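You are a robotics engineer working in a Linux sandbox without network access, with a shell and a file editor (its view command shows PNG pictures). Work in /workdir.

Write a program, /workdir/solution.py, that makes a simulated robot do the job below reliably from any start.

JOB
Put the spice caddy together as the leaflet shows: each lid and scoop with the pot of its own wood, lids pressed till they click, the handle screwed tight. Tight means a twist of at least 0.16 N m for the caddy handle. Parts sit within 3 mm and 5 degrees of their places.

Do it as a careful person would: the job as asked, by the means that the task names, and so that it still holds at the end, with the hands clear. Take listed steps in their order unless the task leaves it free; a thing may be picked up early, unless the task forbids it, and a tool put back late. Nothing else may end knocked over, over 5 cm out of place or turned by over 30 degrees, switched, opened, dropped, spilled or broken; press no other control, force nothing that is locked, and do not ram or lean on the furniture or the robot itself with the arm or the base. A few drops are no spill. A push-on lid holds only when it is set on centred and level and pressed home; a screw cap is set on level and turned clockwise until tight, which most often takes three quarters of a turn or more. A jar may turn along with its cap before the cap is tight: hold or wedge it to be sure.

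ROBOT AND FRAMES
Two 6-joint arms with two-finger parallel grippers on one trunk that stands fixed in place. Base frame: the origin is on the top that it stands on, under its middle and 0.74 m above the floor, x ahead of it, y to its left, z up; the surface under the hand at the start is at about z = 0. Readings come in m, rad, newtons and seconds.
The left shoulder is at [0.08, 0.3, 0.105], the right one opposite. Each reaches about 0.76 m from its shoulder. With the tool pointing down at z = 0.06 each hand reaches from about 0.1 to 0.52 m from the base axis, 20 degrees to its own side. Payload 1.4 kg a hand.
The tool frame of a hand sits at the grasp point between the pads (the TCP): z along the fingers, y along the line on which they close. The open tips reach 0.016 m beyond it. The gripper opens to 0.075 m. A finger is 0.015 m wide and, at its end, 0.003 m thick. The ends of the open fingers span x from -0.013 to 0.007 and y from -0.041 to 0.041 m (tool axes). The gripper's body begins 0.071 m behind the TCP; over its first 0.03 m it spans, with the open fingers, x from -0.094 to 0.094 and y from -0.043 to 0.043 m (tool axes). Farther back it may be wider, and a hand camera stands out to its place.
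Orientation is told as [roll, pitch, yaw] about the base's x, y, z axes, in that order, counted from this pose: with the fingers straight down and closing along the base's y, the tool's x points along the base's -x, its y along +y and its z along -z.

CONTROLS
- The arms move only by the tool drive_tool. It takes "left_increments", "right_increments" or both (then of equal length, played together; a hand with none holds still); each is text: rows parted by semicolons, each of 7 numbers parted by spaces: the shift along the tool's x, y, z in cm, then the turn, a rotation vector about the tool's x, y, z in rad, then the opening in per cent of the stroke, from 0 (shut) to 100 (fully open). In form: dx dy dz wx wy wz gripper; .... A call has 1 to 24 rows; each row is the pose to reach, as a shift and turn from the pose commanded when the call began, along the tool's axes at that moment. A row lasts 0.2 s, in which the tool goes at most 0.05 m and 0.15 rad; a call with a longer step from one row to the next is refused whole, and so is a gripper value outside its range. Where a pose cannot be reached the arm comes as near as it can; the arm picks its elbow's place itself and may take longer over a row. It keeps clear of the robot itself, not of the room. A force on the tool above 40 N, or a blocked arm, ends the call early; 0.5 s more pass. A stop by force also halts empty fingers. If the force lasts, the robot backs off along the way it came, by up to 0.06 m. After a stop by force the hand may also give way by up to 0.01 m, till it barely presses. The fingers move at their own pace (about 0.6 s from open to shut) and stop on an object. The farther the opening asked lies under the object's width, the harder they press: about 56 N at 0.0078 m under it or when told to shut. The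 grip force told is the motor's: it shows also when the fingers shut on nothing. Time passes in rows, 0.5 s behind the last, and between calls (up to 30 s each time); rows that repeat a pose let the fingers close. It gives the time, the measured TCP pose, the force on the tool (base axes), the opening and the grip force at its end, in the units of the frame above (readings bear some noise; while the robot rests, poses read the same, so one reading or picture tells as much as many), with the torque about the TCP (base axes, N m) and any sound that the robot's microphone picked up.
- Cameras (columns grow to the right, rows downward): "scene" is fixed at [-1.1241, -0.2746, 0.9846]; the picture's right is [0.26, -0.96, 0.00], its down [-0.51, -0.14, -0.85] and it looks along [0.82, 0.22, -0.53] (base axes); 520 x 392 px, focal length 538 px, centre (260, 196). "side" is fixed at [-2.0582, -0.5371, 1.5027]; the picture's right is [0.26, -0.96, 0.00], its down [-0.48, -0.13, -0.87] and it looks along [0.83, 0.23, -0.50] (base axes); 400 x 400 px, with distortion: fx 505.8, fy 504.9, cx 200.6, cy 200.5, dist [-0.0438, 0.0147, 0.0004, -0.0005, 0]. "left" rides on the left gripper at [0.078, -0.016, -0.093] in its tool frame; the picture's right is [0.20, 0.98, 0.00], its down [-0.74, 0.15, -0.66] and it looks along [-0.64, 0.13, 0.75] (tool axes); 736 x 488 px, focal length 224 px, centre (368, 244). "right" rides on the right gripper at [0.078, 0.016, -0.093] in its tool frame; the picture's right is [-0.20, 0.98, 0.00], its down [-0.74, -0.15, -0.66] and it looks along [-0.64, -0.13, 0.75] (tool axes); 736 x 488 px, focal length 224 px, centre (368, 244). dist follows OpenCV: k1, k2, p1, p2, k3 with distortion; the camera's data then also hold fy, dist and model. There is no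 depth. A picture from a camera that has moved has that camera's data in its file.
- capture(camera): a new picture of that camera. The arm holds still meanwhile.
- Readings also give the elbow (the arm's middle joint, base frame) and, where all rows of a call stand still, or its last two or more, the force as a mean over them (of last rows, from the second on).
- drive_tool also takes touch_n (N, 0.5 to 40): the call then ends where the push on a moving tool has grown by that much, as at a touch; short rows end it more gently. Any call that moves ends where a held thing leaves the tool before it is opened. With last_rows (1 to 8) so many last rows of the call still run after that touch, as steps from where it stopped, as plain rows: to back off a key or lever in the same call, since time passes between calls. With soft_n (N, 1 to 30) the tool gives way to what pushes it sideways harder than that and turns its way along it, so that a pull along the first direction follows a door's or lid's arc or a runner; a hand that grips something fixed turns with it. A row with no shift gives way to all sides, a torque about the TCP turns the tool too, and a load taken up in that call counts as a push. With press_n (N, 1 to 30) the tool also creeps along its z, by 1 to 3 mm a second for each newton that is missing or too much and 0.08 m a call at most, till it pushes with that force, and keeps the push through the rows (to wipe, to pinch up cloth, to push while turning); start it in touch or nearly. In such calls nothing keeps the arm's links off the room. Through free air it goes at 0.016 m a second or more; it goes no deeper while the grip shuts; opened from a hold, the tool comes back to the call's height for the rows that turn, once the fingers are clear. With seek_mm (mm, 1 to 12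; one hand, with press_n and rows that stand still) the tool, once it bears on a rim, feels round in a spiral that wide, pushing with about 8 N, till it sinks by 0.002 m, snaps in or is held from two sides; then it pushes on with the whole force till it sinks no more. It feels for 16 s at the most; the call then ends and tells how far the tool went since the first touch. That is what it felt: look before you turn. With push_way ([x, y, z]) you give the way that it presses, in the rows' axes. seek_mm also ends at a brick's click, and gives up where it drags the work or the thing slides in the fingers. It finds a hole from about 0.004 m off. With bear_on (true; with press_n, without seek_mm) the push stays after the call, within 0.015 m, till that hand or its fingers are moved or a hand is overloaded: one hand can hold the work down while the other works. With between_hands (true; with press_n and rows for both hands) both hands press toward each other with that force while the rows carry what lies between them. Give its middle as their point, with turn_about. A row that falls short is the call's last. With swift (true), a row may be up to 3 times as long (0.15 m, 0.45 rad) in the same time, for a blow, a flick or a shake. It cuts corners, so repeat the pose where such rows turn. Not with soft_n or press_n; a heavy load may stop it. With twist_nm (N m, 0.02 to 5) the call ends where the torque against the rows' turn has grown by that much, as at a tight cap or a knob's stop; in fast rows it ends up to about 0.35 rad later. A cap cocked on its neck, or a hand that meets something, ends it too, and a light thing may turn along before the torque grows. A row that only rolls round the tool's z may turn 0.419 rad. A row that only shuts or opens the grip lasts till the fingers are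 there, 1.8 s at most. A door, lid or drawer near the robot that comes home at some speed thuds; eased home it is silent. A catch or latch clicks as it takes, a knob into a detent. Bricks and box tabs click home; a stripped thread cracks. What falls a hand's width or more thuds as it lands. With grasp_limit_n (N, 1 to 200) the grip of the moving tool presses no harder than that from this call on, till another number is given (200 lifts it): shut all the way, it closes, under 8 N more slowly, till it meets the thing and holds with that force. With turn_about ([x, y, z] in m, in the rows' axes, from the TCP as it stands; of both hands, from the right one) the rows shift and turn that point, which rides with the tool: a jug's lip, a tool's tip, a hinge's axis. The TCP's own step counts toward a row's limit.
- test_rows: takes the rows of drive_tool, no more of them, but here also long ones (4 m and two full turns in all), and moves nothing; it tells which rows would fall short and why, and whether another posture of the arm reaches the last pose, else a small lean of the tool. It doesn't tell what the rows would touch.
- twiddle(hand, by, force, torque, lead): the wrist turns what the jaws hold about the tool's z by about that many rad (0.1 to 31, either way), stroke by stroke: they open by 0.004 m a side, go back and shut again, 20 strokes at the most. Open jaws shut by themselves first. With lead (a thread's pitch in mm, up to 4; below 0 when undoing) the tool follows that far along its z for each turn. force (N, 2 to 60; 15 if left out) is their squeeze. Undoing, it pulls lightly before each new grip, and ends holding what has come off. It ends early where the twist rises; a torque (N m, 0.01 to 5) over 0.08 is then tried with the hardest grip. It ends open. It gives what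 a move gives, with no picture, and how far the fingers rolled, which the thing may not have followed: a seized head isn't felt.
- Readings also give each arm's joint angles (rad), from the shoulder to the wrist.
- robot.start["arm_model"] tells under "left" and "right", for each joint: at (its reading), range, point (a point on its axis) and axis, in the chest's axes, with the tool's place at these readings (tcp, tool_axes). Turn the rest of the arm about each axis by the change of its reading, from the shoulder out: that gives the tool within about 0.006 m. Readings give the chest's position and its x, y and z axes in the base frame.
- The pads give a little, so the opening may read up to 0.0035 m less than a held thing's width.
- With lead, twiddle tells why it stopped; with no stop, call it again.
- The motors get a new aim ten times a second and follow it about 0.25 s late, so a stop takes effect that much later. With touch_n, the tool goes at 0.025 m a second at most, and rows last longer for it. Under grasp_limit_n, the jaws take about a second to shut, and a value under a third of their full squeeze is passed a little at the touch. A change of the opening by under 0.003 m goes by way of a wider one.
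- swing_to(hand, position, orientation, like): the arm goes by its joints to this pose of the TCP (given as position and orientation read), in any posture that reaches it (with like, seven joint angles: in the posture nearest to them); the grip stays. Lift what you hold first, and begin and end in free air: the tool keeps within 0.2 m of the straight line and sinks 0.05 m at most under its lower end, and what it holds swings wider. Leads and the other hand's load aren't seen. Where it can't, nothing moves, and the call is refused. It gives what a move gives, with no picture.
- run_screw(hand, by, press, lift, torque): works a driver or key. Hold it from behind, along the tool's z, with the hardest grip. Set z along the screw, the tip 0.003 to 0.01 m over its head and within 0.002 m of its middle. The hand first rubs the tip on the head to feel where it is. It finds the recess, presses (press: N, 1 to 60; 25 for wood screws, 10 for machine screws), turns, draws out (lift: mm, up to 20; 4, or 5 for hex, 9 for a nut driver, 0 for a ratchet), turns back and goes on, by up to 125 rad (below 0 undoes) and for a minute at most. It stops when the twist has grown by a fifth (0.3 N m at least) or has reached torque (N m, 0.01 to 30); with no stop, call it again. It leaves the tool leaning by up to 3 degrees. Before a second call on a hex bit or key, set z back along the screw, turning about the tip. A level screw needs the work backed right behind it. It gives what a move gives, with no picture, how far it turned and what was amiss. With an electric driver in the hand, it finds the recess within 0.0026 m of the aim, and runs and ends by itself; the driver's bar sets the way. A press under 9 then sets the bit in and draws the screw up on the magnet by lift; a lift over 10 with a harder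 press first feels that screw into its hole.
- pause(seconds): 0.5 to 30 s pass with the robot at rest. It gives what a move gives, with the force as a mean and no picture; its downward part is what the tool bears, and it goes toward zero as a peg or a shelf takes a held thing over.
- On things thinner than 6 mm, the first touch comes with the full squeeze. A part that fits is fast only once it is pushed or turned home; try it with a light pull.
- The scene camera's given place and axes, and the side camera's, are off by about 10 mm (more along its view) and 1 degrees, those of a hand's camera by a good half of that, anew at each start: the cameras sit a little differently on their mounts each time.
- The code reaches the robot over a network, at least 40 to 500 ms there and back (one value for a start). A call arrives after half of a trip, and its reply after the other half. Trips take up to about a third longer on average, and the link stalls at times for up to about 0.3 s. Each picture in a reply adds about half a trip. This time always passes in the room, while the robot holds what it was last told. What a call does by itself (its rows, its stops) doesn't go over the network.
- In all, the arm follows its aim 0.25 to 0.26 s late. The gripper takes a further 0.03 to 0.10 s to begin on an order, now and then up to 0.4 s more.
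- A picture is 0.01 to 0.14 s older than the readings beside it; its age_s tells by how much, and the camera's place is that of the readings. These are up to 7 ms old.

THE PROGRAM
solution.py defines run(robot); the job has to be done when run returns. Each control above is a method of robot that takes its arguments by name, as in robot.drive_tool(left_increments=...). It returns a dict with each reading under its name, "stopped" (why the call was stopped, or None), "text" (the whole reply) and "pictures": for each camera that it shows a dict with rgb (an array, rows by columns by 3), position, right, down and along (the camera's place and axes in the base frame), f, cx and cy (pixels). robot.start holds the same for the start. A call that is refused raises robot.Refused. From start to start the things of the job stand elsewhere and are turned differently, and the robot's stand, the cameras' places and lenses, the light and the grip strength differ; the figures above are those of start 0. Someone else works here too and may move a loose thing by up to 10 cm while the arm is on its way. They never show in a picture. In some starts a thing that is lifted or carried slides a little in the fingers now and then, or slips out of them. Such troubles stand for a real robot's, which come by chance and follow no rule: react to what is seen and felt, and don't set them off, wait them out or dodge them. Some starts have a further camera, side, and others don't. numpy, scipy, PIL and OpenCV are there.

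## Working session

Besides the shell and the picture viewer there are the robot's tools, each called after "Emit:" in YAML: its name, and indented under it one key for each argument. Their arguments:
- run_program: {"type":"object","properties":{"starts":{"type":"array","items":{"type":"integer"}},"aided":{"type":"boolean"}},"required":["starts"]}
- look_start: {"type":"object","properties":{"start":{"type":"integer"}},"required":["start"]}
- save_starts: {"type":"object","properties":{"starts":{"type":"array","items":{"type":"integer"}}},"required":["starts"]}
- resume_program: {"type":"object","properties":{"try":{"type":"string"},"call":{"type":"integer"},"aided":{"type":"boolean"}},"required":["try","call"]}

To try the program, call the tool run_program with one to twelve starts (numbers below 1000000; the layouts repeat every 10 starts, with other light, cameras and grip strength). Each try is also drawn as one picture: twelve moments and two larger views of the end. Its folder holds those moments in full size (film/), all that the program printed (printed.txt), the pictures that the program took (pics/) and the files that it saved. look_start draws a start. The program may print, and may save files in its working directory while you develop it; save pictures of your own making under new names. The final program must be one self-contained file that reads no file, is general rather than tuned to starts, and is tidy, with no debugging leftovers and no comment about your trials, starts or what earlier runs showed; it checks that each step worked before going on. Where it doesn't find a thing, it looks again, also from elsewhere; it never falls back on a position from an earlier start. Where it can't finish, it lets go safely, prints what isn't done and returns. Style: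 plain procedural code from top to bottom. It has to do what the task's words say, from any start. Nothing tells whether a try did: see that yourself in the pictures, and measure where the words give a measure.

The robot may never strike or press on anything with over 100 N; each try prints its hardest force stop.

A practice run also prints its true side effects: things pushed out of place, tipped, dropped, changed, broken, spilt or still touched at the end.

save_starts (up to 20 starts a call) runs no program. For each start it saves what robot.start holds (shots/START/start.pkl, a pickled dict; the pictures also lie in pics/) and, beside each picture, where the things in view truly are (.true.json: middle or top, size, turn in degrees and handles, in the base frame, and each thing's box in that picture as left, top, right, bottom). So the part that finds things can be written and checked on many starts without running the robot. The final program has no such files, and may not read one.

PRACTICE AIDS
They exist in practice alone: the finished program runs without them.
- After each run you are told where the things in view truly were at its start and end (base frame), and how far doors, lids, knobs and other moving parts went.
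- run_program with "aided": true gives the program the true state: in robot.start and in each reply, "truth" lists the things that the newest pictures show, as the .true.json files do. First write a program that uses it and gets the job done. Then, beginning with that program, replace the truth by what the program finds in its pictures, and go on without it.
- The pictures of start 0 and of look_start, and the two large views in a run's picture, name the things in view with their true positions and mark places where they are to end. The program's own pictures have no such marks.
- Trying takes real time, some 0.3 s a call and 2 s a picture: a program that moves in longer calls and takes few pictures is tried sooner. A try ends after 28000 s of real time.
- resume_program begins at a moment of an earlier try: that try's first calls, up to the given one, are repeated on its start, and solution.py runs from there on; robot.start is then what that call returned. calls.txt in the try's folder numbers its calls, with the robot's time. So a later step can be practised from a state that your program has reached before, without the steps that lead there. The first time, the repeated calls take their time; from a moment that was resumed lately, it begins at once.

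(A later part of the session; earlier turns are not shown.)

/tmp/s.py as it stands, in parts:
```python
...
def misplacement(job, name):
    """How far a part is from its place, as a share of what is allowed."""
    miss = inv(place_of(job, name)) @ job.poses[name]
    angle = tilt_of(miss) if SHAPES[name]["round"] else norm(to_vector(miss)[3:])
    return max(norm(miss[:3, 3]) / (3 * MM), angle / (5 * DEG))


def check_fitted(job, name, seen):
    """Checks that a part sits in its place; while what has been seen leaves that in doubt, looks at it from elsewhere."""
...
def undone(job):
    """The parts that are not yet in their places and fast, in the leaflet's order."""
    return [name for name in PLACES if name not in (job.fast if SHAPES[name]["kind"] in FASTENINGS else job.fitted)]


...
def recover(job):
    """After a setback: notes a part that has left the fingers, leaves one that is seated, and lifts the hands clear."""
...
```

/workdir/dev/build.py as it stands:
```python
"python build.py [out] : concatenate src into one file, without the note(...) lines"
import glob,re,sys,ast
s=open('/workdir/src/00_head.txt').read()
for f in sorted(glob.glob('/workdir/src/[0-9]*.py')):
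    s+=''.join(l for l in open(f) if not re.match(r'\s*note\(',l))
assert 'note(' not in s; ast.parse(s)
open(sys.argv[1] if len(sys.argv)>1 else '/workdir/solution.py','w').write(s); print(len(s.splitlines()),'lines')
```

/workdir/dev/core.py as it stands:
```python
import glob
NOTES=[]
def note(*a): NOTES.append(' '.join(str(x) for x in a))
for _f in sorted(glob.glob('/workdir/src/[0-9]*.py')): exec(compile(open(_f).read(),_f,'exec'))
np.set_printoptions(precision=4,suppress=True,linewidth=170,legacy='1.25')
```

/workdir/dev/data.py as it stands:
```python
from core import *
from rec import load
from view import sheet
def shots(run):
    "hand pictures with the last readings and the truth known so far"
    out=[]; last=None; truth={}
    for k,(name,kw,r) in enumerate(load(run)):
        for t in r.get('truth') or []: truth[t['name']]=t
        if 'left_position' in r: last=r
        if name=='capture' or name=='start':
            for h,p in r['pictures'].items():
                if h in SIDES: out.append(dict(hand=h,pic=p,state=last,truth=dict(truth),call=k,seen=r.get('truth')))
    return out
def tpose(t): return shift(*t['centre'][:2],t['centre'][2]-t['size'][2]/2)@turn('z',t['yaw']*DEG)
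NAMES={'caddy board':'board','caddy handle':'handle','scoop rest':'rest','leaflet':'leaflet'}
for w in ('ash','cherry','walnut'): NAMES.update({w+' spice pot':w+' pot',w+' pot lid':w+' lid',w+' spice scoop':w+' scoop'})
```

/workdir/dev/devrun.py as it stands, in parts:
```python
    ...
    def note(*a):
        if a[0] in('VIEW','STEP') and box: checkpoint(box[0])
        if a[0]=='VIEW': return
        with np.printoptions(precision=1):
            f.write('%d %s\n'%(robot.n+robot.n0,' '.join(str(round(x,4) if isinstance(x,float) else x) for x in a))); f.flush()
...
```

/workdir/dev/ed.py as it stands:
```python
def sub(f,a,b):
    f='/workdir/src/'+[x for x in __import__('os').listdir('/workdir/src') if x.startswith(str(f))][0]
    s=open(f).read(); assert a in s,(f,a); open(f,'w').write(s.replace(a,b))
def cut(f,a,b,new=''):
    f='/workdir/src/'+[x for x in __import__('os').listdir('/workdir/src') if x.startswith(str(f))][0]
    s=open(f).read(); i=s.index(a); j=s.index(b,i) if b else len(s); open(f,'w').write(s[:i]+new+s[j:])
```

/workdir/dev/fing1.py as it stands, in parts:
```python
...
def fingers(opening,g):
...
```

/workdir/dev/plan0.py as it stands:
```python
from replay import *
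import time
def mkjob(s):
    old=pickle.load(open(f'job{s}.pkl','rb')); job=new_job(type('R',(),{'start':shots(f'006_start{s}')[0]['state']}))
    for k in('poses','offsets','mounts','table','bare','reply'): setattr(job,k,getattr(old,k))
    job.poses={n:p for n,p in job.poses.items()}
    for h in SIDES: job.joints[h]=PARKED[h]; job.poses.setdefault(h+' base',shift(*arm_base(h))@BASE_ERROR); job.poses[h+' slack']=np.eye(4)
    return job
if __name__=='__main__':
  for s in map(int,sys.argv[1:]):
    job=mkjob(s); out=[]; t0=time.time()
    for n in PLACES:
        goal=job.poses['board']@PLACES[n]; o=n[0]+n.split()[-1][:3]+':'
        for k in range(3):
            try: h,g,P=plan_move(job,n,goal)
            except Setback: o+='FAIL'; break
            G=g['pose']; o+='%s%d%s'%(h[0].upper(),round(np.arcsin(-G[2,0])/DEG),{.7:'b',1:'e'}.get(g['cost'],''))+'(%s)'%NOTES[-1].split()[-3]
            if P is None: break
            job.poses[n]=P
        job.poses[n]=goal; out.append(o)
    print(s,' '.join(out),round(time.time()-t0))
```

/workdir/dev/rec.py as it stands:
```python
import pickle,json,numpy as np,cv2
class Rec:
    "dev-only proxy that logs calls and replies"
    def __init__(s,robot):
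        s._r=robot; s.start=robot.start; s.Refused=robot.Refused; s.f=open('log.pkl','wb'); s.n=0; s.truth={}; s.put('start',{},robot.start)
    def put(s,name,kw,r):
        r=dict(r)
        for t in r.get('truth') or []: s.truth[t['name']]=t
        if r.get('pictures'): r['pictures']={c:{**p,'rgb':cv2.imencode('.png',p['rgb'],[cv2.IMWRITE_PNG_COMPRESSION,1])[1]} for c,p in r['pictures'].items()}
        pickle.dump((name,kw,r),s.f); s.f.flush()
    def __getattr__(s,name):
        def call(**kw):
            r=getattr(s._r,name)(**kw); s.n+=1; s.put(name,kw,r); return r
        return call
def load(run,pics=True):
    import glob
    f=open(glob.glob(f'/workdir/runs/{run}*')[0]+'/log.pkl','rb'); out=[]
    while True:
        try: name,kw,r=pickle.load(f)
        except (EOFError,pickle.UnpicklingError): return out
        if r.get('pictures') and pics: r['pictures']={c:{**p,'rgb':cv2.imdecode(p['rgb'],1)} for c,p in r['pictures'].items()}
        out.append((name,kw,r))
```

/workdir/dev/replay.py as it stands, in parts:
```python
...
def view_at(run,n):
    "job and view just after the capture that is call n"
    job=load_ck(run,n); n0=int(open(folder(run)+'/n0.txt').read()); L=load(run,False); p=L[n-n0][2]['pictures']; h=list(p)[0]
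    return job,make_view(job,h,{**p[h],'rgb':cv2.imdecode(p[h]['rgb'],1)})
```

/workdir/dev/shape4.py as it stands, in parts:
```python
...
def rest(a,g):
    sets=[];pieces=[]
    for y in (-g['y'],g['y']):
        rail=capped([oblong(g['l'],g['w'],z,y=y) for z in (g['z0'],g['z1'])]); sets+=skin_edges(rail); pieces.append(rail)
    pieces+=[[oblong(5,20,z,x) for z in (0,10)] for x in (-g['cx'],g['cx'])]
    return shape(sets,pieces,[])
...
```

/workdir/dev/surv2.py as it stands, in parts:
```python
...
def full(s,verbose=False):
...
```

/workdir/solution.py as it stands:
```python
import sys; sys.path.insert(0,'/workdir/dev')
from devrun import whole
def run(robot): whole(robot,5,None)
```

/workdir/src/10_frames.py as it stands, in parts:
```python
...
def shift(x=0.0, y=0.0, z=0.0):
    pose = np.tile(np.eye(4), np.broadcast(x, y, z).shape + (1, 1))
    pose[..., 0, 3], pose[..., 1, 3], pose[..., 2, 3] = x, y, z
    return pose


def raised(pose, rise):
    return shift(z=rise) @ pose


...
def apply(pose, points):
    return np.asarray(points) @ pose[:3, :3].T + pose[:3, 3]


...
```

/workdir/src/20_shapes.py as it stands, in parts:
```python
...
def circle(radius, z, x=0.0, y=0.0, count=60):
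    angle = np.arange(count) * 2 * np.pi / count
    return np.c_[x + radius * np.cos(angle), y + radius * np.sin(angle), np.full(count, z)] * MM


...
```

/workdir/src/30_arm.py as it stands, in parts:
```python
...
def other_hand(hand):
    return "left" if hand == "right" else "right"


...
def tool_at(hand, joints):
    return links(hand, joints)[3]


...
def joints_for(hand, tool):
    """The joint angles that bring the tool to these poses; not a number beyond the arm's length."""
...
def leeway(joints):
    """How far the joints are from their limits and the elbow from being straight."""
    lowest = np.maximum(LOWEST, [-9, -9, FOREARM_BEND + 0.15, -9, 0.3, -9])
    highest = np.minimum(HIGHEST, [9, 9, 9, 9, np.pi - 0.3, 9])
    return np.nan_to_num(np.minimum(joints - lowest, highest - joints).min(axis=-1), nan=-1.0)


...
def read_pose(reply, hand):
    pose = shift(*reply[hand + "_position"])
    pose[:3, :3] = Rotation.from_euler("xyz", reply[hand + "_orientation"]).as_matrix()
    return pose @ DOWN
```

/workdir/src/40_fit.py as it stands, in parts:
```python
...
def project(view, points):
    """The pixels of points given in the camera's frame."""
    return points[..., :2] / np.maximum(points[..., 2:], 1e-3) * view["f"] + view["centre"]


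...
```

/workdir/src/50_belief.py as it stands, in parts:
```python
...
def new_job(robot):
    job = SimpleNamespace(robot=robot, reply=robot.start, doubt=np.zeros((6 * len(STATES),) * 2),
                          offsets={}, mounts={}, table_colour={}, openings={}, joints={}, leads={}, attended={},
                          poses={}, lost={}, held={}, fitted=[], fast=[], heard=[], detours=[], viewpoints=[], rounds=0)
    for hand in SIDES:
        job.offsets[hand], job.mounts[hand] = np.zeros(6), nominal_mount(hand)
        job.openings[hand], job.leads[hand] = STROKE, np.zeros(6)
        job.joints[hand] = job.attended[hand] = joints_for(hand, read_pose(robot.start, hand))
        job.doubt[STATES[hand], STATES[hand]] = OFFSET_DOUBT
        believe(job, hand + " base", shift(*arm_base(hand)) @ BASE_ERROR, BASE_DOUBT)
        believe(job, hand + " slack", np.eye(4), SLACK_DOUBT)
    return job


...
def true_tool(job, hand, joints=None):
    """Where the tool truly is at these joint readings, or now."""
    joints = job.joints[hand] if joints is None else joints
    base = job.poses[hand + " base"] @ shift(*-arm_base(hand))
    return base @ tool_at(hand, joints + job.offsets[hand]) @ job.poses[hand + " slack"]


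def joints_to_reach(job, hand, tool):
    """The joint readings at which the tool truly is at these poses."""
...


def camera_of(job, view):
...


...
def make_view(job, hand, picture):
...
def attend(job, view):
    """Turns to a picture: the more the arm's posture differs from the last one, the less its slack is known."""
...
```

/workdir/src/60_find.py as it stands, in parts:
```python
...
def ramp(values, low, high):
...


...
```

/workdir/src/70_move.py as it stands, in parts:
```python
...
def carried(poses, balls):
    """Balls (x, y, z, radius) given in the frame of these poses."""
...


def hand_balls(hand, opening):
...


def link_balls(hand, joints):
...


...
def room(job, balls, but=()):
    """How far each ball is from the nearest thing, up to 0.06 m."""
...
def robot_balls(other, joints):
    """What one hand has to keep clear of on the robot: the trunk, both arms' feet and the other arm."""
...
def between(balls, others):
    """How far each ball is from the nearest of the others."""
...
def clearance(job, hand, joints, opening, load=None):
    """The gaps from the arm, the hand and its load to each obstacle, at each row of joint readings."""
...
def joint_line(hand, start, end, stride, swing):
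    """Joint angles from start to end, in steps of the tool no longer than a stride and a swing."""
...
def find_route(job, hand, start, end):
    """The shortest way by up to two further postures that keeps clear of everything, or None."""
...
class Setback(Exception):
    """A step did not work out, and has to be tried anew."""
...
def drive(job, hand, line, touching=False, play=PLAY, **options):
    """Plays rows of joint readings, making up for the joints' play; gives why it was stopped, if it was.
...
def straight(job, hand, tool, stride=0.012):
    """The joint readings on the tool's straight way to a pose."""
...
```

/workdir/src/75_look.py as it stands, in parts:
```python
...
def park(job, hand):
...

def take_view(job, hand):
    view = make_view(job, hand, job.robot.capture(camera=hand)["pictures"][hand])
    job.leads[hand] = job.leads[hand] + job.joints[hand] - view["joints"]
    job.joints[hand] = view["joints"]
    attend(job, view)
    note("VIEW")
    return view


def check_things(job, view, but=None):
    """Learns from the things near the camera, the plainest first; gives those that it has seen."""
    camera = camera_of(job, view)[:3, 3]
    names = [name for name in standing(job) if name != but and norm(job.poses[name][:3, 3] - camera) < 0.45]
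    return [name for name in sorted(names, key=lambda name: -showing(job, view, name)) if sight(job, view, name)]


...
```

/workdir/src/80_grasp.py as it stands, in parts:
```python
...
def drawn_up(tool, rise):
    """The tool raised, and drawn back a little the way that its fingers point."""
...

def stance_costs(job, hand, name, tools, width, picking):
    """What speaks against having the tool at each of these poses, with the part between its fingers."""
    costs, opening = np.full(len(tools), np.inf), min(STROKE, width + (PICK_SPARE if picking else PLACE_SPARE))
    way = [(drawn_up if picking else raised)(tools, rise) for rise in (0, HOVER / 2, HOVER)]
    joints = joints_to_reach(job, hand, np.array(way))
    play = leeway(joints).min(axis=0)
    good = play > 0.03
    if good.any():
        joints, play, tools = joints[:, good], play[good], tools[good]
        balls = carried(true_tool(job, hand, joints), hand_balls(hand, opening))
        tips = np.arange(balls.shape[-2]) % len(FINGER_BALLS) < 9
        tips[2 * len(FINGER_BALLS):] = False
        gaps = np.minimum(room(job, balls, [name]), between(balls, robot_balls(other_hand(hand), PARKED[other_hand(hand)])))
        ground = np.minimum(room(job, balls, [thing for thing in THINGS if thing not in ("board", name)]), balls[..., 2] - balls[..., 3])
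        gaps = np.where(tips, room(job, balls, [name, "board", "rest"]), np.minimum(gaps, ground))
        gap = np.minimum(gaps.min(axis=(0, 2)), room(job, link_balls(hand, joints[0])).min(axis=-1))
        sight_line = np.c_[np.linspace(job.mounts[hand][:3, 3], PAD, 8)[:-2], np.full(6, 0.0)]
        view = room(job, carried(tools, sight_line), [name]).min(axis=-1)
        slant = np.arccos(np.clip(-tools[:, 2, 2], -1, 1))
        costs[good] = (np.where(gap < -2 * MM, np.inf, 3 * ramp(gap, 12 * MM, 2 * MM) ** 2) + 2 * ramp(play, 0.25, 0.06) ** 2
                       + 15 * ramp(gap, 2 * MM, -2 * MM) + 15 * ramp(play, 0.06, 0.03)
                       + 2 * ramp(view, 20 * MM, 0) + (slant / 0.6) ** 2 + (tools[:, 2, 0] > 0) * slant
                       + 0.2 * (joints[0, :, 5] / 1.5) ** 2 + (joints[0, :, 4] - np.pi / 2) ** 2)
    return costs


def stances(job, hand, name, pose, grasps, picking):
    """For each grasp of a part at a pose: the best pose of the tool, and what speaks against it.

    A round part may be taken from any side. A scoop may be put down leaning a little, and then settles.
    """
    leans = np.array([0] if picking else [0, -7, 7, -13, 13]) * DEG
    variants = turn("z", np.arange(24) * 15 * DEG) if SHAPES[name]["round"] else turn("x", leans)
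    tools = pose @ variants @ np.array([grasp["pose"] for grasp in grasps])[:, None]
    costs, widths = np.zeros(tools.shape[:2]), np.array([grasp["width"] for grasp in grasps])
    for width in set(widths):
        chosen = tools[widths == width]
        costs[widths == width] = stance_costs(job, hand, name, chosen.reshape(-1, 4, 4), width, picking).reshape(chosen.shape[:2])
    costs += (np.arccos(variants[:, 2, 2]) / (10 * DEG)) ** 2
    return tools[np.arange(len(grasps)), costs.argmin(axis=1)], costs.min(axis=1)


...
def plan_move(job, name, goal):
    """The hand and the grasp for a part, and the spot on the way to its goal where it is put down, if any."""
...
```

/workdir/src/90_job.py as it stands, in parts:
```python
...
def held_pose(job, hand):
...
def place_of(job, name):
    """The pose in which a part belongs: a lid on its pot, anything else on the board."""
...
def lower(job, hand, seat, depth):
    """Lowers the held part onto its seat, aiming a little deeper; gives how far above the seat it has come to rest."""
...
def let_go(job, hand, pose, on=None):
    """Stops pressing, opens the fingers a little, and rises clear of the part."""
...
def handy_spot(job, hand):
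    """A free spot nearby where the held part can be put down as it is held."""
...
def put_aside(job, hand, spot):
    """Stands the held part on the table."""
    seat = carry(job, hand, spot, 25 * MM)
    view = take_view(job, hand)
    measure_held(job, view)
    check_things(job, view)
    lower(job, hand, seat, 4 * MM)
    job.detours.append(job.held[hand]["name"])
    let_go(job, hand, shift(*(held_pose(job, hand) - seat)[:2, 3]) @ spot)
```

```bash
cd /workdir/dev; export OMP_NUM_THREADS=1 OPENBLAS_NUM_THREADS=1; cp -r ../src ../dev/src_bak1; cat > e.py <<'E'
from ed import *
cut(75,'def take_view','def check_things','''def take_view(job, hand):
    """Takes a picture; another one if the hand has not come to rest."""
    for _ in range(3):
        view = make_view(job, hand, job.robot.capture(camera=hand)["pictures"][hand])
        moved = norm((tool_at(hand, view["joints"]) - tool_at(hand, job.joints[hand]))[:3, 3])
        job.leads[hand] = job.leads[hand] + job.joints[hand] - view["joints"]
        job.joints[hand] = view["joints"]
        if moved < 2 * MM:
            break
    attend(job, view)
    note("VIEW")
    return view


''')
cut(80,'def stance_costs','def stances','''def stance_gaps(job, hand, name, joints, opening, width):
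    """The gaps that the arm keeps on its way to each stance: to all things, and from its fingertips to what they reach down to."""
    tools, arm = true_tool(job, hand, joints), link_balls(hand, joints[0])
    tips = hand_balls(hand, opening)[:, 2] > -5 * MM
    body, open_tips = (carried(tools, hand_balls(hand, opening)[which]) for which in (~tips, tips))
    gaps = [room(job, body), body[..., 2] - body[..., 3], room(job, open_tips, [name, "board", "rest"]),
            between(body, robot_balls(other_hand(hand), PARKED[other_hand(hand)])),
            room(job, arm)[None], between(arm, TRUNK_BALLS)[None] + 5 * MM]
    low = np.concatenate([open_tips[0], carried(tools[0], hand_balls(hand, width)[tips])], axis=-2)
    below = [room(job, low, [name, "board"]), room(job, low, [name]) + 4 * MM, low[..., 2] - low[..., 3] + 2 * MM]
    return np.min([gap.min(axis=(0, 2)) for gap in gaps], axis=0), np.min(below, axis=(0, 2))


def stance_costs(job, hand, name, tools, width, picking):
    """What speaks against having the tool at each of these poses, with the part between its fingers."""
    costs, opening = np.full(len(tools), np.inf), min(STROKE, width + (PICK_SPARE if picking else PLACE_SPARE))
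    way = [(drawn_up if picking else raised)(tools, rise) for rise in (0, HOVER / 2, HOVER)]
    joints = joints_to_reach(job, hand, np.array(way))
    play = leeway(joints).min(axis=0)
    good = play > 0.03
    if good.any():
        joints, play, tools = joints[:, good], play[good], tools[good]
        gap, below = stance_gaps(job, hand, name, joints, opening, width)
        sight_line = np.c_[np.linspace(job.mounts[hand][:3, 3], PAD, 8)[:-2], np.full(6, 0.0)]
        view = room(job, carried(tools, sight_line), [name]).min(axis=-1)
        slant = np.arccos(np.clip(-tools[:, 2, 2], -1, 1))
        costs[good] = (np.where(gap < -2 * MM, np.inf, 3 * ramp(gap, 12 * MM, 2 * MM) ** 2) + 2 * ramp(play, 0.25, 0.06) ** 2
                       + 15 * ramp(gap, 2 * MM, -2 * MM) + 15 * ramp(play, 0.06, 0.03) + 25 * ramp(below, 2 * MM, -8 * MM)
                       + 2 * ramp(view, 20 * MM, 0) + (slant / 0.6) ** 2 + (tools[:, 2, 0] > 0) * slant
                       + 0.2 * (joints[0, :, 5] / 1.5) ** 2 + (joints[0, :, 4] - np.pi / 2) ** 2)
    return costs


''')
E
python plan0.py 20 21 22 23 24 25 26 27 28 29 > a.txt 2>&1; cat a.txt
```

```text
20 hhan:L68(11.2)L10(0.3) apot:L57(9.9)L0(0.2) cpot:L30(2.6) wpot:L10(0.3) alid:R30(2.5) clid:L0(1.3) wlid:L10(0.6) asco:L0(1.8) csco:L0(4.4) wsco:L0(0.2) 9
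21 hhan:L10(0.9) apot:L0(0.2) cpot:L0(0.8) wpot:L10(0.3) alid:L38(3.9) clid:L10(1.1) wlid:R30(2.5) asco:L10e(1.8) csco:R0(5.1)L-10(2.0) wsco:L0(3.4)L0(0.3) 20
22 hhan:L10(0.7) apot:L10(0.4) cpot:L0(0.5) wpot:L0(0.3) alid:R10(0.6) clid:R20(1.3) wlid:R10(1.0) asco:R-20(6.5)L10(1.2) csco:R0(5.8)L-10(2.8) wsco:R0(7.3)L0(4.2) 30
23 hhan:L38(3.7) apot:L38(4.1) cpot:L52(14.1)L10(6.5) wpot:L20(1.1) alid:L20(1.4) clid:L20(5.3) wlid:L30(2.6) asco:R0(4.6)L20(1.4) csco:L10(4.0) wsco:L10(0.4) 14
24 hhan:L10(0.7) apot:L0(0.4) cpot:L20(5.0)L0(1.3) wpot:L10(0.4) alid:L30(2.8) clid:L10(0.7) wlid:L10(0.6) asco:R0(4.4)L-10(1.2) csco:L-10(2.4) wsco:R30(2.9) 14
25 hhan:L20(1.1) apot:L0(0.3) cpot:L0(1.0) wpot:L20(1.1) alid:L10(0.6) clid:L20(1.4) wlid:L20(2.4) asco:R0(4.5)L10(1.4) csco:L-10(2.7) wsco:L20(2.6) 12
26 hhan:L10(0.7) apot:L0(0.2) cpot:L0(1.6) wpot:L0(0.1) alid:R0(3.8)L10(0.8) clid:L30(3.5) wlid:L38(4.4) asco:R10(2.9) csco:R-10(2.3) wsco:L0(0.5) 5
27 hhan:L10(2.6) apot:L20(1.1) cpot:L0(1.2) wpot:L0(0.3) alid:L38(4.0) clid:L10(1.1) wlid:L10(0.6) asco:R10(4.3)L-10(1.1) csco:L-10(2.4) wsco:R20(2.0) 9
28 hhan:L30(2.3) apot:L38(4.4) cpot:L10(3.6) wpot:L20(1.1) alid:L20(1.4) clid:L10(1.9) wlid:L10(0.6) asco:L10(1.7) csco:R0(5.1)L-10(2.1) wsco:L0(2.9) 10
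29 hhan:L20(1.1) apot:L0(0.2) cpot:L20(2.6) wpot:L0(0.2) alid:L0(0.5) clid:L0(1.4) wlid:L20(1.7) asco:R0(4.3)L-10(1.2) csco:R0(5.5)L-10(2.4) wsco:L0(1.5) 16
```

```bash
cd /workdir/dev; export OMP_NUM_THREADS=1 OPENBLAS_NUM_THREADS=1; python e.py; python plan0.py 20 21 22 23 24 25 26 27 28 29 > b.txt 2>&1; python - <<'E'
for a,b in zip(open('a.txt'),open('b.txt')):
    print(a.split()[0],[f'{x} -> {y}' for x,y in zip(a.split()[1:-1],b.split()[1:-1]) if x!=y],b.split()[-1])
E
```

```text
20 ['wlid:L10(0.6) -> wlid:R0(3.6)L10(0.6)', 'wsco:L0(0.2) -> wsco:L10(5.8)'] 7
21 [] 18
22 [] 29
23 ['alid:L20(1.4) -> alid:L-20(3.6)'] 12
24 [] 9
25 [] 9
26 [] 4
27 [] 8
28 [] 11
29 [] 17
```

```bash
cd /workdir/dev; export OMP_NUM_THREADS=1 OPENBLAS_NUM_THREADS=1; cat > t7.py <<'E'
from data import *
import os
for d in sorted(glob.glob('/workdir/runs/02[12]*')):
    L=load(os.path.basename(d),False); A=[]
    for i,(n,kw,r) in enumerate(L):
        if n=='drive_tool':
            for h in SIDES:
                if h+'_increments' in kw:
                    q=joints_for(h,read_pose(r,h)); g=between(link_balls(h,q),TRUNK_BALLS); A.append((round(g.min()*1e3),i,h[0],int(g.argmin()),'short' if 'short' in r['text'] else ''))
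    print(d[-2:],sorted(A)[:3], [a for a in A if a[-1]][:5])
E
python t7.py; grep -n "plan" ../runs/022_start50/notes.txt ../runs/022_start53/notes.txt | cut -d: -f3
```

```text
32 [(49, 21, 'r', 9, ''), (52, 444, 'r', 9, ''), (53, 443, 'r', 9, '')] []
33 [(-24, 300, 'l', 6, ''), (-24, 301, 'l', 6, ''), (-23, 299, 'l', 6, '')] []
34 [(21, 342, 'l', 6, ''), (24, 341, 'l', 6, ''), (24, 344, 'l', 6, '')] []
35 [(48, 21, 'r', 9, ''), (74, 11, 'l', 9, ''), (83, 253, 'l', 6, '')] []
50 [(-60, 371, 'l', 5, ''), (-60, 372, 'l', 5, ''), (-60, 373, 'l', 5, '')] []
53 [(-25, 276, 'l', 6, ''), (-24, 275, 'l', 6, ''), (-23, 274, 'l', 6, '')] []
55 [(32, 347, 'r', 9, ''), (49, 21, 'r', 9, ''), (59, 365, 'r', 9, '')] []
56 [(25, 269, 'r', 6, ''), (25, 271, 'r', 6, ''), (26, 270, 'r', 6, '')] [(217, 474, 'r', 0, 'short')]
57 [(50, 21, 'r', 9, ''), (57, 345, 'r', 5, ''), (58, 346, 'r', 5, '')] []
58 [(48, 21, 'r', 9, ''), (52, 409, 'l', 9, ''), (52, 410, 'l', 9, '')] []
59 [(-63, 362, 'r', 6, ''), (-62, 358, 'r', 6, ''), (-62, 360, 'r', 6, '')] [(65, 516, 'r', 5, 'short'), (65, 518, 'r', 5, 'short')]
24 plan handle left 13 [38. 40.] 11.9 11.2 4.0 0.2
44 plan handle left 5 direct 0.4 0.4 0.2 0.2
187 plan ash pot left 23 [42. 40.] 17.6 16.5 9.9 0.0
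205 plan ash pot left 4 direct 0.2 0.2 0.0 0.0
233 plan cherry pot left 7 direct 2.6 2.6 0.7 1.2
268 plan walnut pot left 5 direct 0.3 0.3 0.1 0.0
292 plan ash lid right 7 direct 2.5 2.5 0.0 0.4
335 plan cherry lid left 6 direct 1.6 1.6 0.1 0.9
364 plan walnut lid left 5 direct 0.6 0.6 0.0 0.5
396 plan ash scoop right 5 direct 1.5 1.5 0.0 0.2
442 plan cherry scoop right 6 direct 5.0 5.0 0.1 1.0
475 plan walnut scoop left 4 direct 0.2 0.2 0.1 0.1
489 plan walnut scoop left 4 direct 0.2 0.2 0.0 0.1
24 plan handle left 8 direct 3.7 3.7 1.3 0.7
174 plan ash pot left 9 direct 5.5 5.5 1.8 0.2
198 plan cherry pot left 23 [38. 40.] 19.7 17.7 3.0 7.1
216 plan cherry pot left 5 direct 8.1 8.1 0.0 7.6
240 plan walnut pot left 6 direct 1.1 1.1 0.2 0.7
268 plan ash lid left 6 direct 1.5 1.5 0.1 1.0
307 plan cherry lid left 2 direct 4.4 4.4 0.0 3.6
334 plan walnut lid left 7 direct 2.6 2.6 0.0 1.8
361 plan ash scoop right 4 [ 30. -16.] 59.1 4.7 0.1 0.4
380 plan ash scoop left 6 direct 1.5 1.5 0.1 0.4
399 plan ash scoop left 6 direct 1.4 1.4 0.0 0.4
423 plan cherry scoop left 5 direct 4.0 4.0 0.1 2.3
462 plan cherry scoop left 31 [34. 36.] 14.1 13.8 4.3 2.4
480 plan cherry scoop left 15 direct 3.3 3.3 0.0 2.4
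512 plan walnut scoop left 5 direct 0.4 0.4 0.0 0.3
```

View /workdir/start0/pics/000_scene.png

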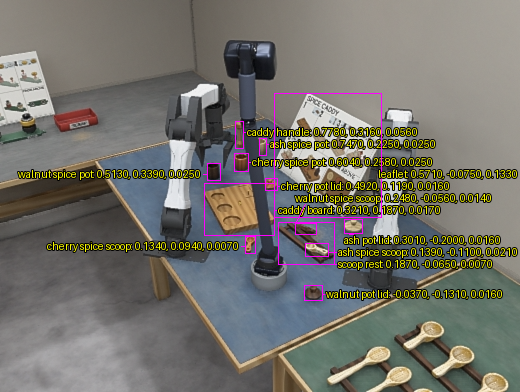

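```bash
cd /workdir/dev; export OMP_NUM_THREADS=1; cat > t7.py <<'E'
from data import *
for run,i,h in(('022_start50',371,'left'),('022_start59',362,'right'),('022_start53',276,'left')):
    r=load(run,False)[i][2]; q=joints_for(h,read_pose(r,h)); print(run,(q/DEG).round(),r[h+'_position'],r[h+'_elbow'],r[h+'_ft_force']); print(np.c_[link_balls(h,q)[:,:3],between(link_balls(h,q),TRUNK_BALLS)].round(3)[3:])
E
python t7.py; sed -n '/^364 plan/,/^374/p' ../runs/022_start50/notes.txt | grep drive | cut -c1-130
```

```text
022_start50 [103.  40.  68.  62.  98.  41.] [-0.0469, -0.1367, 0.0432] [0.016, 0.1171, 0.3037] [0.2, 3.7, -0.7]
[[ 0.017  0.115  0.307  0.034]
 [ 0.004  0.057  0.303 -0.023]
 [-0.007  0.01   0.299 -0.06 ]
 [-0.018 -0.037  0.295 -0.052]
 [-0.029 -0.083  0.292 -0.011]
 [-0.039 -0.13   0.288  0.035]
 [-0.042 -0.142  0.215  0.048]]
022_start59 [103.  36.  76.  64.  91. -75.] [0.0052, 0.128, 0.0389] [0.0212, -0.1268, 0.3159] [-0.3, 0.6, 0.8]
[[ 0.019 -0.128  0.318  0.047]
 [ 0.005 -0.071  0.308 -0.011]
 [-0.006 -0.024  0.301 -0.053]
 [-0.017  0.022  0.293 -0.063]
 [-0.028  0.068  0.286 -0.025]
 [-0.039  0.114  0.279  0.021]
 [-0.04   0.119  0.205  0.026]]
022_start53 [ 96.  30.  86.  53.  74. -48.] [0.004, -0.1133, 0.0383] [0.0472, 0.1512, 0.3367] [0.1, 0.1, 2.4]
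[[ 0.045  0.15   0.334  0.081]
 [ 0.039  0.092  0.322  0.028]
 [ 0.035  0.045  0.312 -0.007]
 [ 0.03  -0.002  0.302 -0.025]
 [ 0.025 -0.049  0.292 -0.013]
 [ 0.021 -0.095  0.282  0.016]
 [ 0.019 -0.11   0.21   0.024]]
365 drive l 24  miss [-1.7  0.2  2.5] F [1.1, 4.4, -1.6] 0.0383  
367 drive l 9  miss [ 0.7 -0.8 -1.3] F [-0.5, -0.5, 0.6] 0.0383  
368 drive l 7  miss [ 0.4 -0.8  1.7] F [0.1, 0.2, 1.3] 0.0383  
370 drive l 7  miss [ 0.1  0.9 -1.7] F [-0.1, -0.1, 0.2] 0.0383  
371 drive l 5  miss [ 0.4  2.5 -1.9] F [0.2, 3.7, -0.7] 0.0383  
372 drive l 1  miss [-0.1 -1.2 -0.1] F [1.8, 3.4, -0.3] 0.0177  
373 drive l 5  miss [ 0.4 -1.7 -3.7] F [0.5, 0.5, -1.3] 0.0177  
374 drive l 5  miss [ 2.4 -1.1 -0.3] F [-0.2, 0.3, -1.1] 0.0177  
```

```bash
cd /workdir/dev; export OMP_NUM_THREADS=1 OPENBLAS_NUM_THREADS=1; cat > e.py <<'E'
from ed import *
sub(50,'fitted=[], fast=[], heard=[],','fitted=[], fast=[], unsure=set(), heard=[],')
sub(95,'miss = inv(place_of(job, name)) @ job.poses[name]','miss = inv(job.poses["board"] @ PLACES[name]) @ job.poses[name]')
cut(95,'    if name in seen and misplacement(job, name) <= 1:','def put_in','''    if name in seen and misplacement(job, name) <= 1:
        job.unsure.discard(name)
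    elif name in job.fast:  # pulling on it would take the caddy or the pot along
        job.unsure.add(name)
    else:
        job.fitted.remove(name)
        raise Setback(f"the {name} does not sit in its place")


''')
sub(95,'''    """Looks the whole caddy over once more."""''','''    """Looks the whole caddy over once more. The pots are hidden by their lids, which are fast on them."""''')
sub(95,'''    for name in PLACES:
        check_fitted(job, name, seen)
''','''    for name in PLACES:
        if SHAPES[name]["kind"] != "pot":
            check_fitted(job, name, seen)
''')
sub(90,'''    lower(job, hand, seat, 4 * MM)
    job.detours''','''    if lower(job, hand, seat, 4 * MM) > 7 * MM:
        job.bare[norm(CELLS - spot[:2, 3], axis=-1) < 0.05] = False
        job.held[hand]["spot"] = handy_spot(job, hand)
        raise Setback("something is in the way on the table")
    job.detours''')
cut(95,'def finish','def run','''def set_down_here(job, hand):
    """Lowers the held part until it rests on whatever is under it, and lets go."""
    drop = held_pose(job, hand)[2, 3]
    drive(job, hand, straight(job, hand, raised(true_tool(job, hand), -drop), 5 * MM), True, touch_n=10)
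    let_go(job, hand, held_pose(job, hand))


def finish(job):
    """Puts down whatever is still held, and draws both hands clear."""
    for attempt in range(4):
        try:
            if attempt or job.held:
                recover(job)
            for hand in list(job.held):
                if attempt < 2:
                    put_aside(job, hand, handy_spot(job, hand))
                else:
                    set_down_here(job, hand)
            for hand in SIDES:
                park(job, hand)
            return
        except Setback as setback:
            print(f"While finishing, {setback}.")


''')
cut(95,'    print("Not done: "',None,'''    if undone(job):
        print(f"Not done: {', '.join(undone(job))}.")
    if job.unsure:
        print(f"Made fast, but not seen to sit right: {', '.join(sorted(job.unsure))}.")
    if not undone(job) and not job.unsure:
        print("The caddy is put together.")
''')
E
python e.py; python build.py; cp ../solution.py safe1.py
```

```text
1859 lines
```

Emit:
run_program:
  starts: [60,69]

```text
start 60: the program ran to its end; ended at 735 s after 365 calls; force stops 0; side effects: none; picture: runs/023_start60/film.png
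truly, at the start (base frame, m): caddy board middle [0.321, 0.187, 0.017], turned 35.0 degrees; ash spice pot middle [0.747, 0.225, 0.025], turned 57.0 degrees; ash spice scoop middle [0.139, -0.11, 0.021], turned 76.0 degrees; cherry spice pot middle [0.604, 0.258, 0.025], turned 50.0 degrees; cherry spice scoop middle [0.134, 0.094, 0.007], turned 5.0 degrees; walnut spice pot middle [0.513, 0.339, 0.025], turned -159.0 degrees; walnut spice scoop middle [0.248, -0.056, 0.014], turned -103.0 degrees; ash pot lid middle [0.301, -0.2, 0.016], turned -40.0 degrees; cherry pot lid middle [0.492, 0.119, 0.016], turned -145.0 degrees; walnut pot lid middle [-0.037, -0.131, 0.016], turned 59.0 degrees; caddy handle middle [0.778, 0.316, 0.056], turned 139.0 degrees; scoop rest middle [0.187, -0.065, 0.007], turned -131.0 degrees; leaflet middle [0.571, -0.075, 0.133], turned -134.0 degrees
truly, at the end (base frame, m): caddy board middle [0.319, 0.188, 0.017], turned 35.0 degrees; ash spice pot middle [0.227, 0.18, 0.036], turned -29.0 degrees; ash spice scoop middle [0.139, -0.11, 0.021], turned 76.0 degrees; cherry spice pot middle [0.292, 0.226, 0.036], turned 10.0 degrees; cherry spice scoop middle [0.134, 0.094, 0.007], turned 5.0 degrees; walnut spice pot middle [0.359, 0.271, 0.036], turned -170.0 degrees; walnut spice scoop middle [0.248, -0.056, 0.014], turned -103.0 degrees; ash pot lid middle [0.227, 0.18, 0.071], turned 4.0 degrees; cherry pot lid middle [0.292, 0.226, 0.071], turned 169.0 degrees; walnut pot lid middle [-0.037, -0.131, 0.016], turned 59.0 degrees; caddy handle middle [0.323, 0.181, 0.076], turned 129.0 degrees; scoop rest middle [0.187, -0.065, 0.007], turned -131.0 degrees; oiled scoop middle [-0.143, -0.413, 0.024], turned -45.0 degrees
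Trying again: the ash lid did not go into its place.
Trying again: the ash lid did not go into its place.
Trying again: there is no clear way for the right arm.
Trying again: there is no clear way for the right arm.
Trying again: there is no clear way for the right arm.
Trying again: there is no clear way for the right arm.
Trying again: there is no clear way for the right arm.
Trying again: there is no clear way for the right arm.
Trying again: there is no clear way for the right arm.
Trying again: there is no clear way for the right arm.
Trying again: there is no clear way for the right arm.
Trying again: there is no clear way for the right arm.
Trying again: there is no clear way for the right arm.
Giving up: too much has gone wrong with the walnut lid.
Not done: walnut lid, ash scoop, cherry scoop, walnut scoop.

start 69: the program ran to its end; ended at 861 s after 499 calls; force stops 0; side effects: none; picture: runs/023_start69/film.png
truly, at the start (base frame, m): caddy board middle [0.239, 0.179, 0.017], turned 94.0 degrees; ash spice pot middle [0.221, 0.443, 0.025], turned 81.0 degrees; ash spice scoop middle [0.423, -0.329, 0.007], turned -162.0 degrees; cherry spice pot middle [0.548, 0.397, 0.025], turned -94.0 degrees; cherry spice scoop middle [0.312, -0.328, 0.007], turned 12.0 degrees; walnut spice pot middle [0.419, 0.33, 0.025], turned -78.0 degrees; walnut spice scoop middle [0.186, -0.15, 0.007], turned 18.0 degrees; ash pot lid middle [0.156, -0.033, 0.016], turned 167.0 degrees; cherry pot lid middle [0.414, 0.082, 0.016], turned 12.0 degrees; walnut pot lid middle [0.337, -0.129, 0.016], turned 95.0 degrees; caddy handle middle [0.492, 0.473, 0.056], turned 19.0 degrees; scoop rest middle [0.266, -0.18, 0.007], turned -90.0 degrees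; oiled scoop middle [0.341, -0.643, 0.024], turned 0.0 degrees; oiled spoon middle [0.158, -0.631, 0.02], turned 0.0 degrees; leaflet middle [0.6, 0.079, 0.133], turned -92.0 degrees
truly, at the end (base frame, m): caddy board middle [0.238, 0.18, 0.017], turned 92.0 degrees; ash spice pot middle [0.194, 0.099, 0.036], turned -22.0 degrees; ash spice scoop middle [0.299, 0.103, 0.024], turned 92.0 degrees; cherry spice pot middle [0.191, 0.179, 0.036], turned -107.0 degrees; cherry spice scoop middle [0.294, 0.182, 0.024], turned 93.0 degrees; walnut spice pot middle [0.188, 0.259, 0.036], turned -62.0 degrees; walnut spice scoop middle [0.294, 0.263, 0.024], turned 92.0 degrees; ash pot lid middle [0.194, 0.099, 0.071], turned 167.0 degrees; cherry pot lid middle [0.191, 0.179, 0.071], turned 43.0 degrees; walnut pot lid middle [0.188, 0.259, 0.071], turned 154.0 degrees; caddy handle middle [0.246, 0.181, 0.076], turned -39.0 degrees; scoop rest middle [0.266, -0.18, 0.007], turned -90.0 degrees; oiled spoon middle [0.158, -0.631, 0.02], turned 0.0 degrees; oiled scoop middle [0.341, -0.643, 0.024], turned 0.0 degrees; oiled spoon middle [0.158, -0.7, 0.02], turned 0.0 degrees; oiled spoon rest middle [0.162, -0.735, 0.007], turned -90.0 degrees
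Trying again: the walnut lid is not where it was.
Trying again: the walnut lid did not go into its place.
Trying again: the right arm was stopped: stopped in row 5 (right hand): the held thing left the tool; the commanded pose is now the measured one.
Trying again: something is in the way on the table.
The caddy is put together.
```

```bash
cd /workdir/dev; export OMP_NUM_THREADS=1 OPENBLAS_NUM_THREADS=1; cat > t7.py <<'E'
from plan0 import *
job=mkjob(20)
for n in list(PLACES)[:6]: job.poses[n]=job.poses['board']@PLACES[n]
n='walnut lid'; goal=job.poses['board']@PLACES[n]
h,g,P=plan_move(job,n,goal); print(NOTES[-1])
tool=stances(job,h,n,job.poses[n],[g],True)[0][0]; job.openings[h]=g['width']+PICK_SPARE
q=joints_to_reach(job,h,drawn_up(tool,HOVER)); print((q/DEG).round(), clearance(job,h,q[None],job.openings[h]).round(3))
r=find_route(job,h,PARKED[h],q); print(r if r is None else (r/DEG).round())
line=joint_line(h,PARKED[h],q,.02,.1); print(clearance(job,h,line,job.openings[h])[:,:3].round(3).T)
for rise in (.03,.06,.1,.15):
    v=joints_for(h,shift(z=rise)@tool_at(h,q)); print(rise,(v/DEG).round(),clearance(job,h,np.minimum(v,HIGHEST-.07)[None],job.openings[h])[0,:3].round(3))
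E
python t7.py
```

```text
plan walnut lid right 4 [34. -4.] 5.4 3.6 0.0 0.5
[122.  -8. 122.  66.  90. -12.] [[0.062 0.021 0.01  0.06  0.06  0.06  0.06  0.06  0.06  0.06  0.06  0.06  0.032 0.06  0.06  0.06 ]]
[[-20. -17. 102.  85.  90.   0.]
 [ 34. -31.  96.  79.  90.  -6.]
 [122. -17.  97.  85.  90.   0.]
 [122.  -8. 122.  66.  90. -12.]]
[[ 0.177  0.173  0.17   0.166  0.162  0.158  0.154  0.149  0.145  0.141  0.136  0.132  0.128  0.123  0.119  0.114  0.11   0.106  0.101  0.097  0.092  0.088  0.083
   0.079  0.075  0.07   0.066  0.062]
 [ 0.079  0.077  0.075  0.073  0.071  0.069  0.067  0.065  0.063  0.061  0.059  0.058  0.056  0.054  0.053  0.051  0.049  0.048  0.047  0.032  0.009 -0.01  -0.021
  -0.024 -0.028 -0.021 -0.002  0.021]
 [ 0.191  0.196  0.201  0.207  0.212  0.214  0.215  0.216  0.216  0.216  0.216  0.211  0.2    0.184  0.164  0.143  0.122  0.101  0.08   0.059  0.039  0.02   0.004
  -0.007 -0.013 -0.011 -0.002  0.01 ]]
0.03 [122.  -8. 116.  73.  90. -12.] [0.092 0.019 0.009]
0.06 [122.  -8. 109.  80.  90. -12.] [0.122 0.014 0.007]
0.1 [122.  -7.  99.  89.  90. -12.] [0.158 0.005 0.004]
0.15 [122.  -4.  83. 100.  90. -12.] [ 0.207 -0.009 -0.008]
```

```bash
cd /workdir/dev; export OMP_NUM_THREADS=1 OPENBLAS_NUM_THREADS=1; cat > t7.py <<'E'
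from replay import *
ims=[]
for n in (8,10,12,14,20,22):
    try: job,v=view_at('022_start55',n)
    except Exception as e: print(n,e); continue
    im=np.ascontiguousarray((255*(v['rgb']/255)**.7).astype(np.uint8)); C=inv(camera_of(job,v))
    for b in TRUNK_BALLS:
        p=apply(C,b[:3])
        if p[2]>.05: u=project(v,p); cv2.circle(im,(int(u[0]),int(u[1])),int(b[3]*v['f']/p[2]),(255,255,0),1)
    ims.append(cv2.resize(im,(552,366)))
while len(ims)%2: ims.append(ims[0]*0)
cv2.imwrite('../pics/m0.png',np.vstack([np.hstack(ims[i:i+2]) for i in range(0,len(ims),2)])[:,:,::-1])
E
python t7.py
```

```text
(no output)
```

View /workdir/pics/m0.png

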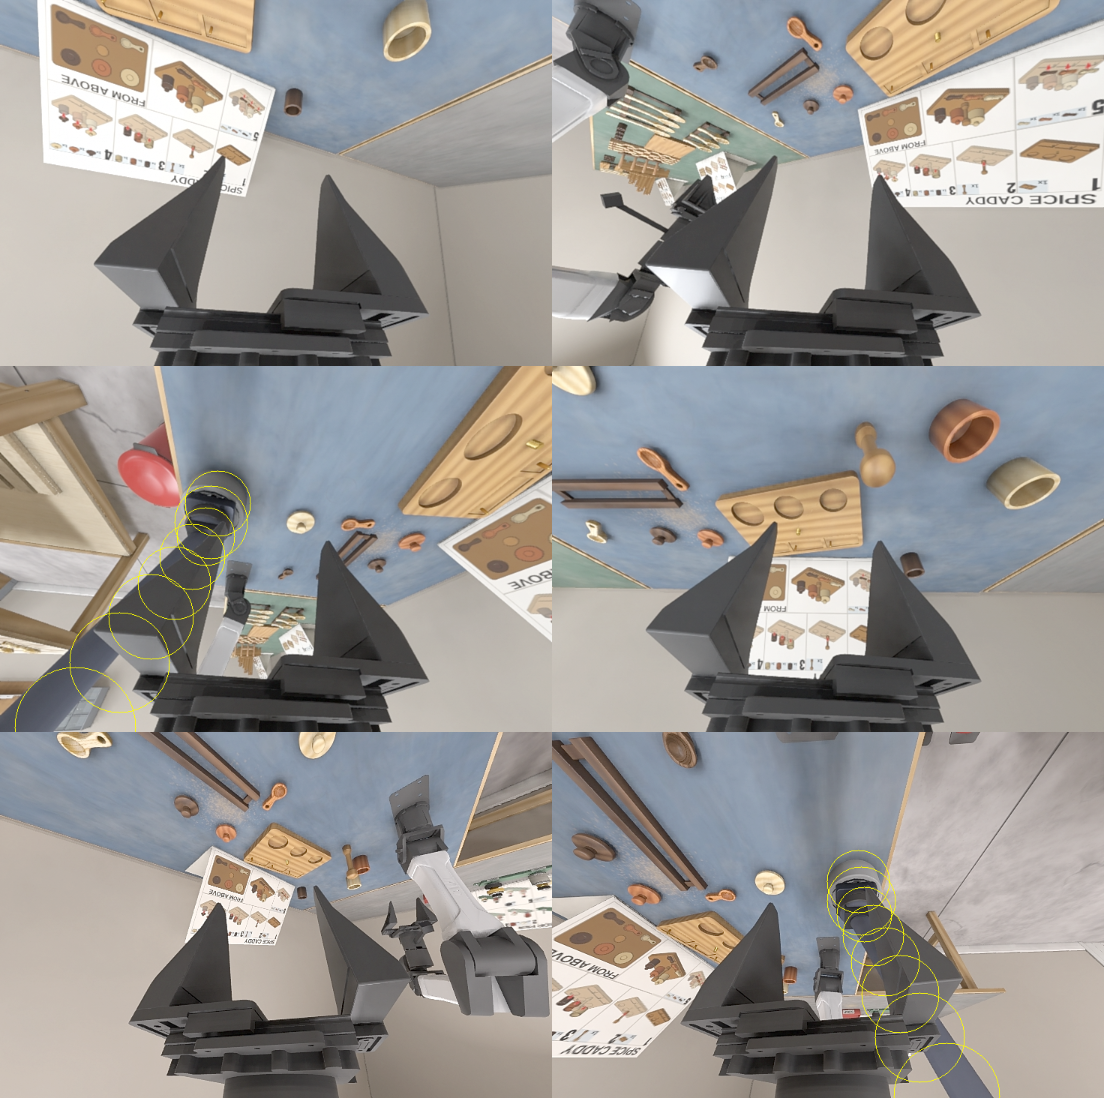

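```bash
cd /workdir/runs/023_start69; ls pics | tr '\n' ' ' | sed 's/[0-9a-z_]*\.json//g' | cut -c1-1800; echo; sed -n '380,470p' calls.txt | awk '{printf "%s:%s%s ",$1,int($2),substr($4,1,1)}'; cat pics/$(ls pics | tail -2 | head -1) | head -c 600
```

```text
 000_left.png  000_right.png  000_scene.png  000_side.png  007_left.png  010_left.png  012_left.png  015_left.png  017_left.png  020_left.png  022_right.png  025_right.png  027_right.png  030_right.png  034_left.png  038_left.png  046_left.png  049_left.png  052_left.png  056_left.png  213_left.png  216_left.png  219_left.png  225_left.png  229_left.png  232_left.png  240_left.png  243_left.png  246_left.png  252_left.png  255_left.png  258_left.png  266_left.png  269_left.png  272_left.png  278_left.png  280_left.png  283_left.png  292_left.png  294_left.png  298_left.png  304_left.png  306_left.png  309_left.png  320_left.png  322_left.png  325_left.png  331_left.png  334_left.png  337_left.png  348_left.png  350_left.png  355_left.png  359_right.png  362_right.png  369_right.png  371_right.png  374_right.png  382_right.png  385_right.png  397_right.png  401_right.png  404_right.png  414_right.png  417_right.png  420_right.png  426_right.png  428_right.png  438_left.png  441_left.png  447_left.png  449_left.png  452_left.png  460_left.png  464_right.png  467_right.png  473_right.png  476_right.png  484_right.png  493_left.png  496_left.png  502_left.png  504_left.png  508_left.png  516_left.png  518_left.png  521_left.png  527_left.png  529_left.png  532_left.png  541_left.png  543_left.png  545_left.png  547_left.png 

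380:640d 381:641d 382:641c 383:646d 384:646c 385:649d 386:650d 387:651d 388:653d 389:654d 390:658d 391:663d 392:664d 393:665c 394:667d 395:670d 396:670c 397:672d 398:674d 399:675d 400:677d 401:678d 402:678c 403:683d 404:683c 405:685d 406:687d 407:687c 408:689d 409:690d 410:692d 411:693d 412:694d 413:696d 414:698d 415:698c 416:712d 417:714d 418:714c 419:717d 420:720d 421:720c 422:722d 423:724d 424:725d 425:726d 426:728d 427:728c 428:735d 429:736d 430:737c 431:739d 432:740d 433:742d 434:746d 435:751d 436:752d 437:752c 438:755d 439:756d 440:757d 441:759d 442:760d 443:765d 444:770d 445:772d 446:772c 447:776d 448:778d 449:779c 450:781d 451:783d 452:784d 453:785d 454:787d 455:787c 456:790d 457:790c 458:792d 459:794d 460:794c 461:796d 462:797d 463:800d 464:801d 465:802d 466:803d 467:805d 468:805c 469:810d 470:810c {"position": [0.2395, 0.1273, 0.1954], "right": [0.4628, 0.8865, 0.007], "down": [0.6481, -0.3436, 0.6796], "along": [0.6048, -0.3101, -0.7336], "f": 224.1, "cx": 368.0, "cy": 244.0, "age_s": 0.016}
```

```bash
cd /workdir/runs/023_start69; python - <<'E'
import cv2,numpy as np
ims=[cv2.resize(cv2.imread(f'pics/{n}.png')[:330,150:600],(375,275)) for n in ('417_right','420_right','426_right','428_right','441_left','447_left','449_left','452_left','460_left','467_right','473_right','476_right')]
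cv2.imwrite('/workdir/pics/m0.png',np.vstack([np.hstack(ims[i:i+4]) for i in range(0,12,4)]))
E
```

```text
(no output)
```

View /workdir/pics/m0.png

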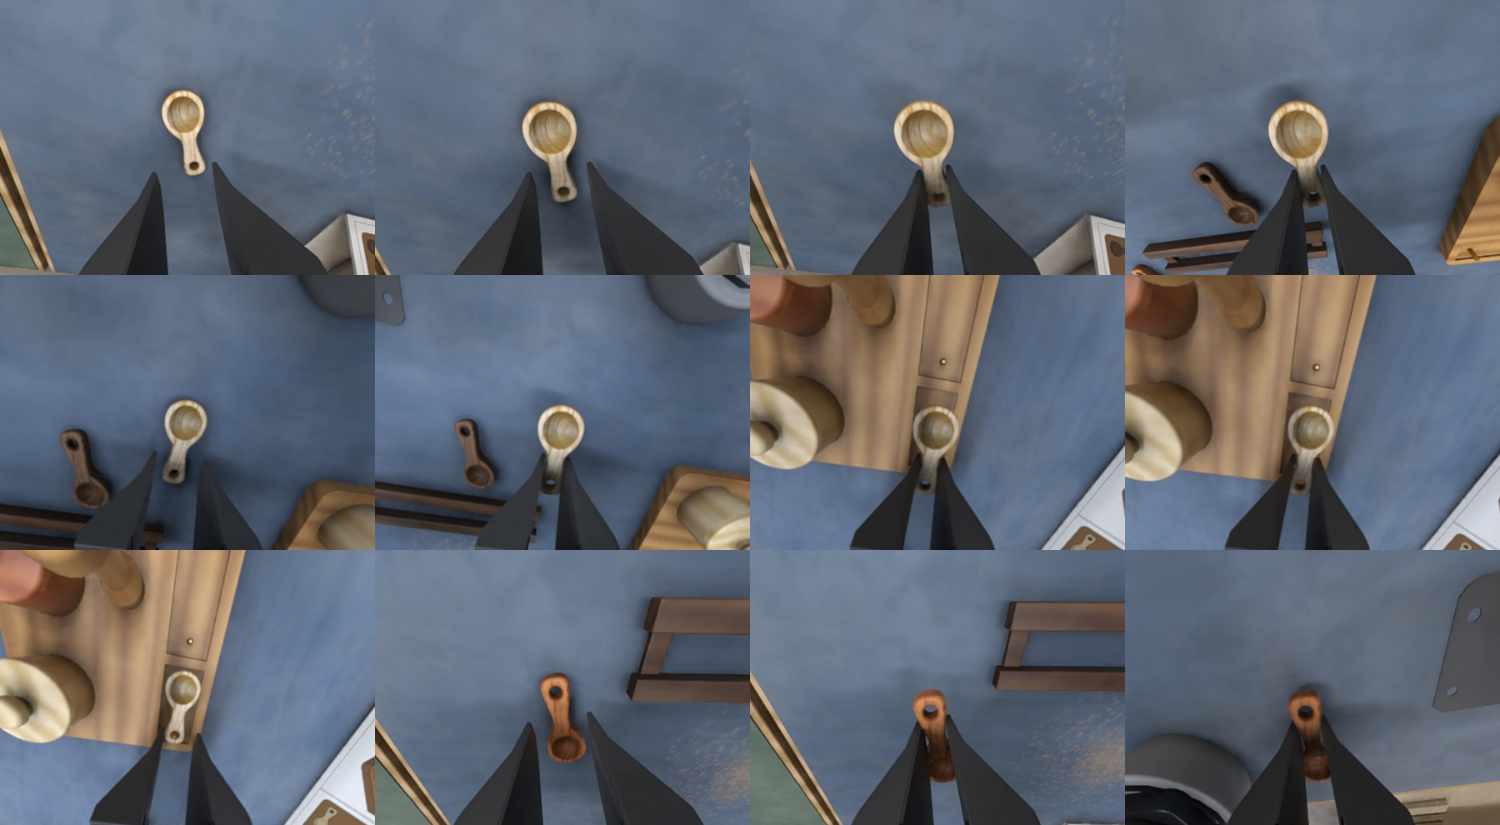

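```bash
cd /workdir/runs/023_start69; python - <<'E'
import cv2,numpy as np
ims=[cv2.resize(cv2.imread(f'pics/{n}.png')[:330,150:600],(300,220)) for n in ('359_right','362_right','369_right','371_right','374_right','382_right','385_right','397_right','401_right','404_right','414_right','484_right')]
cv2.imwrite('/workdir/pics/m0.png',np.vstack([np.hstack(ims[i:i+4]) for i in range(0,12,4)]))
E
```

```text
(no output)
```

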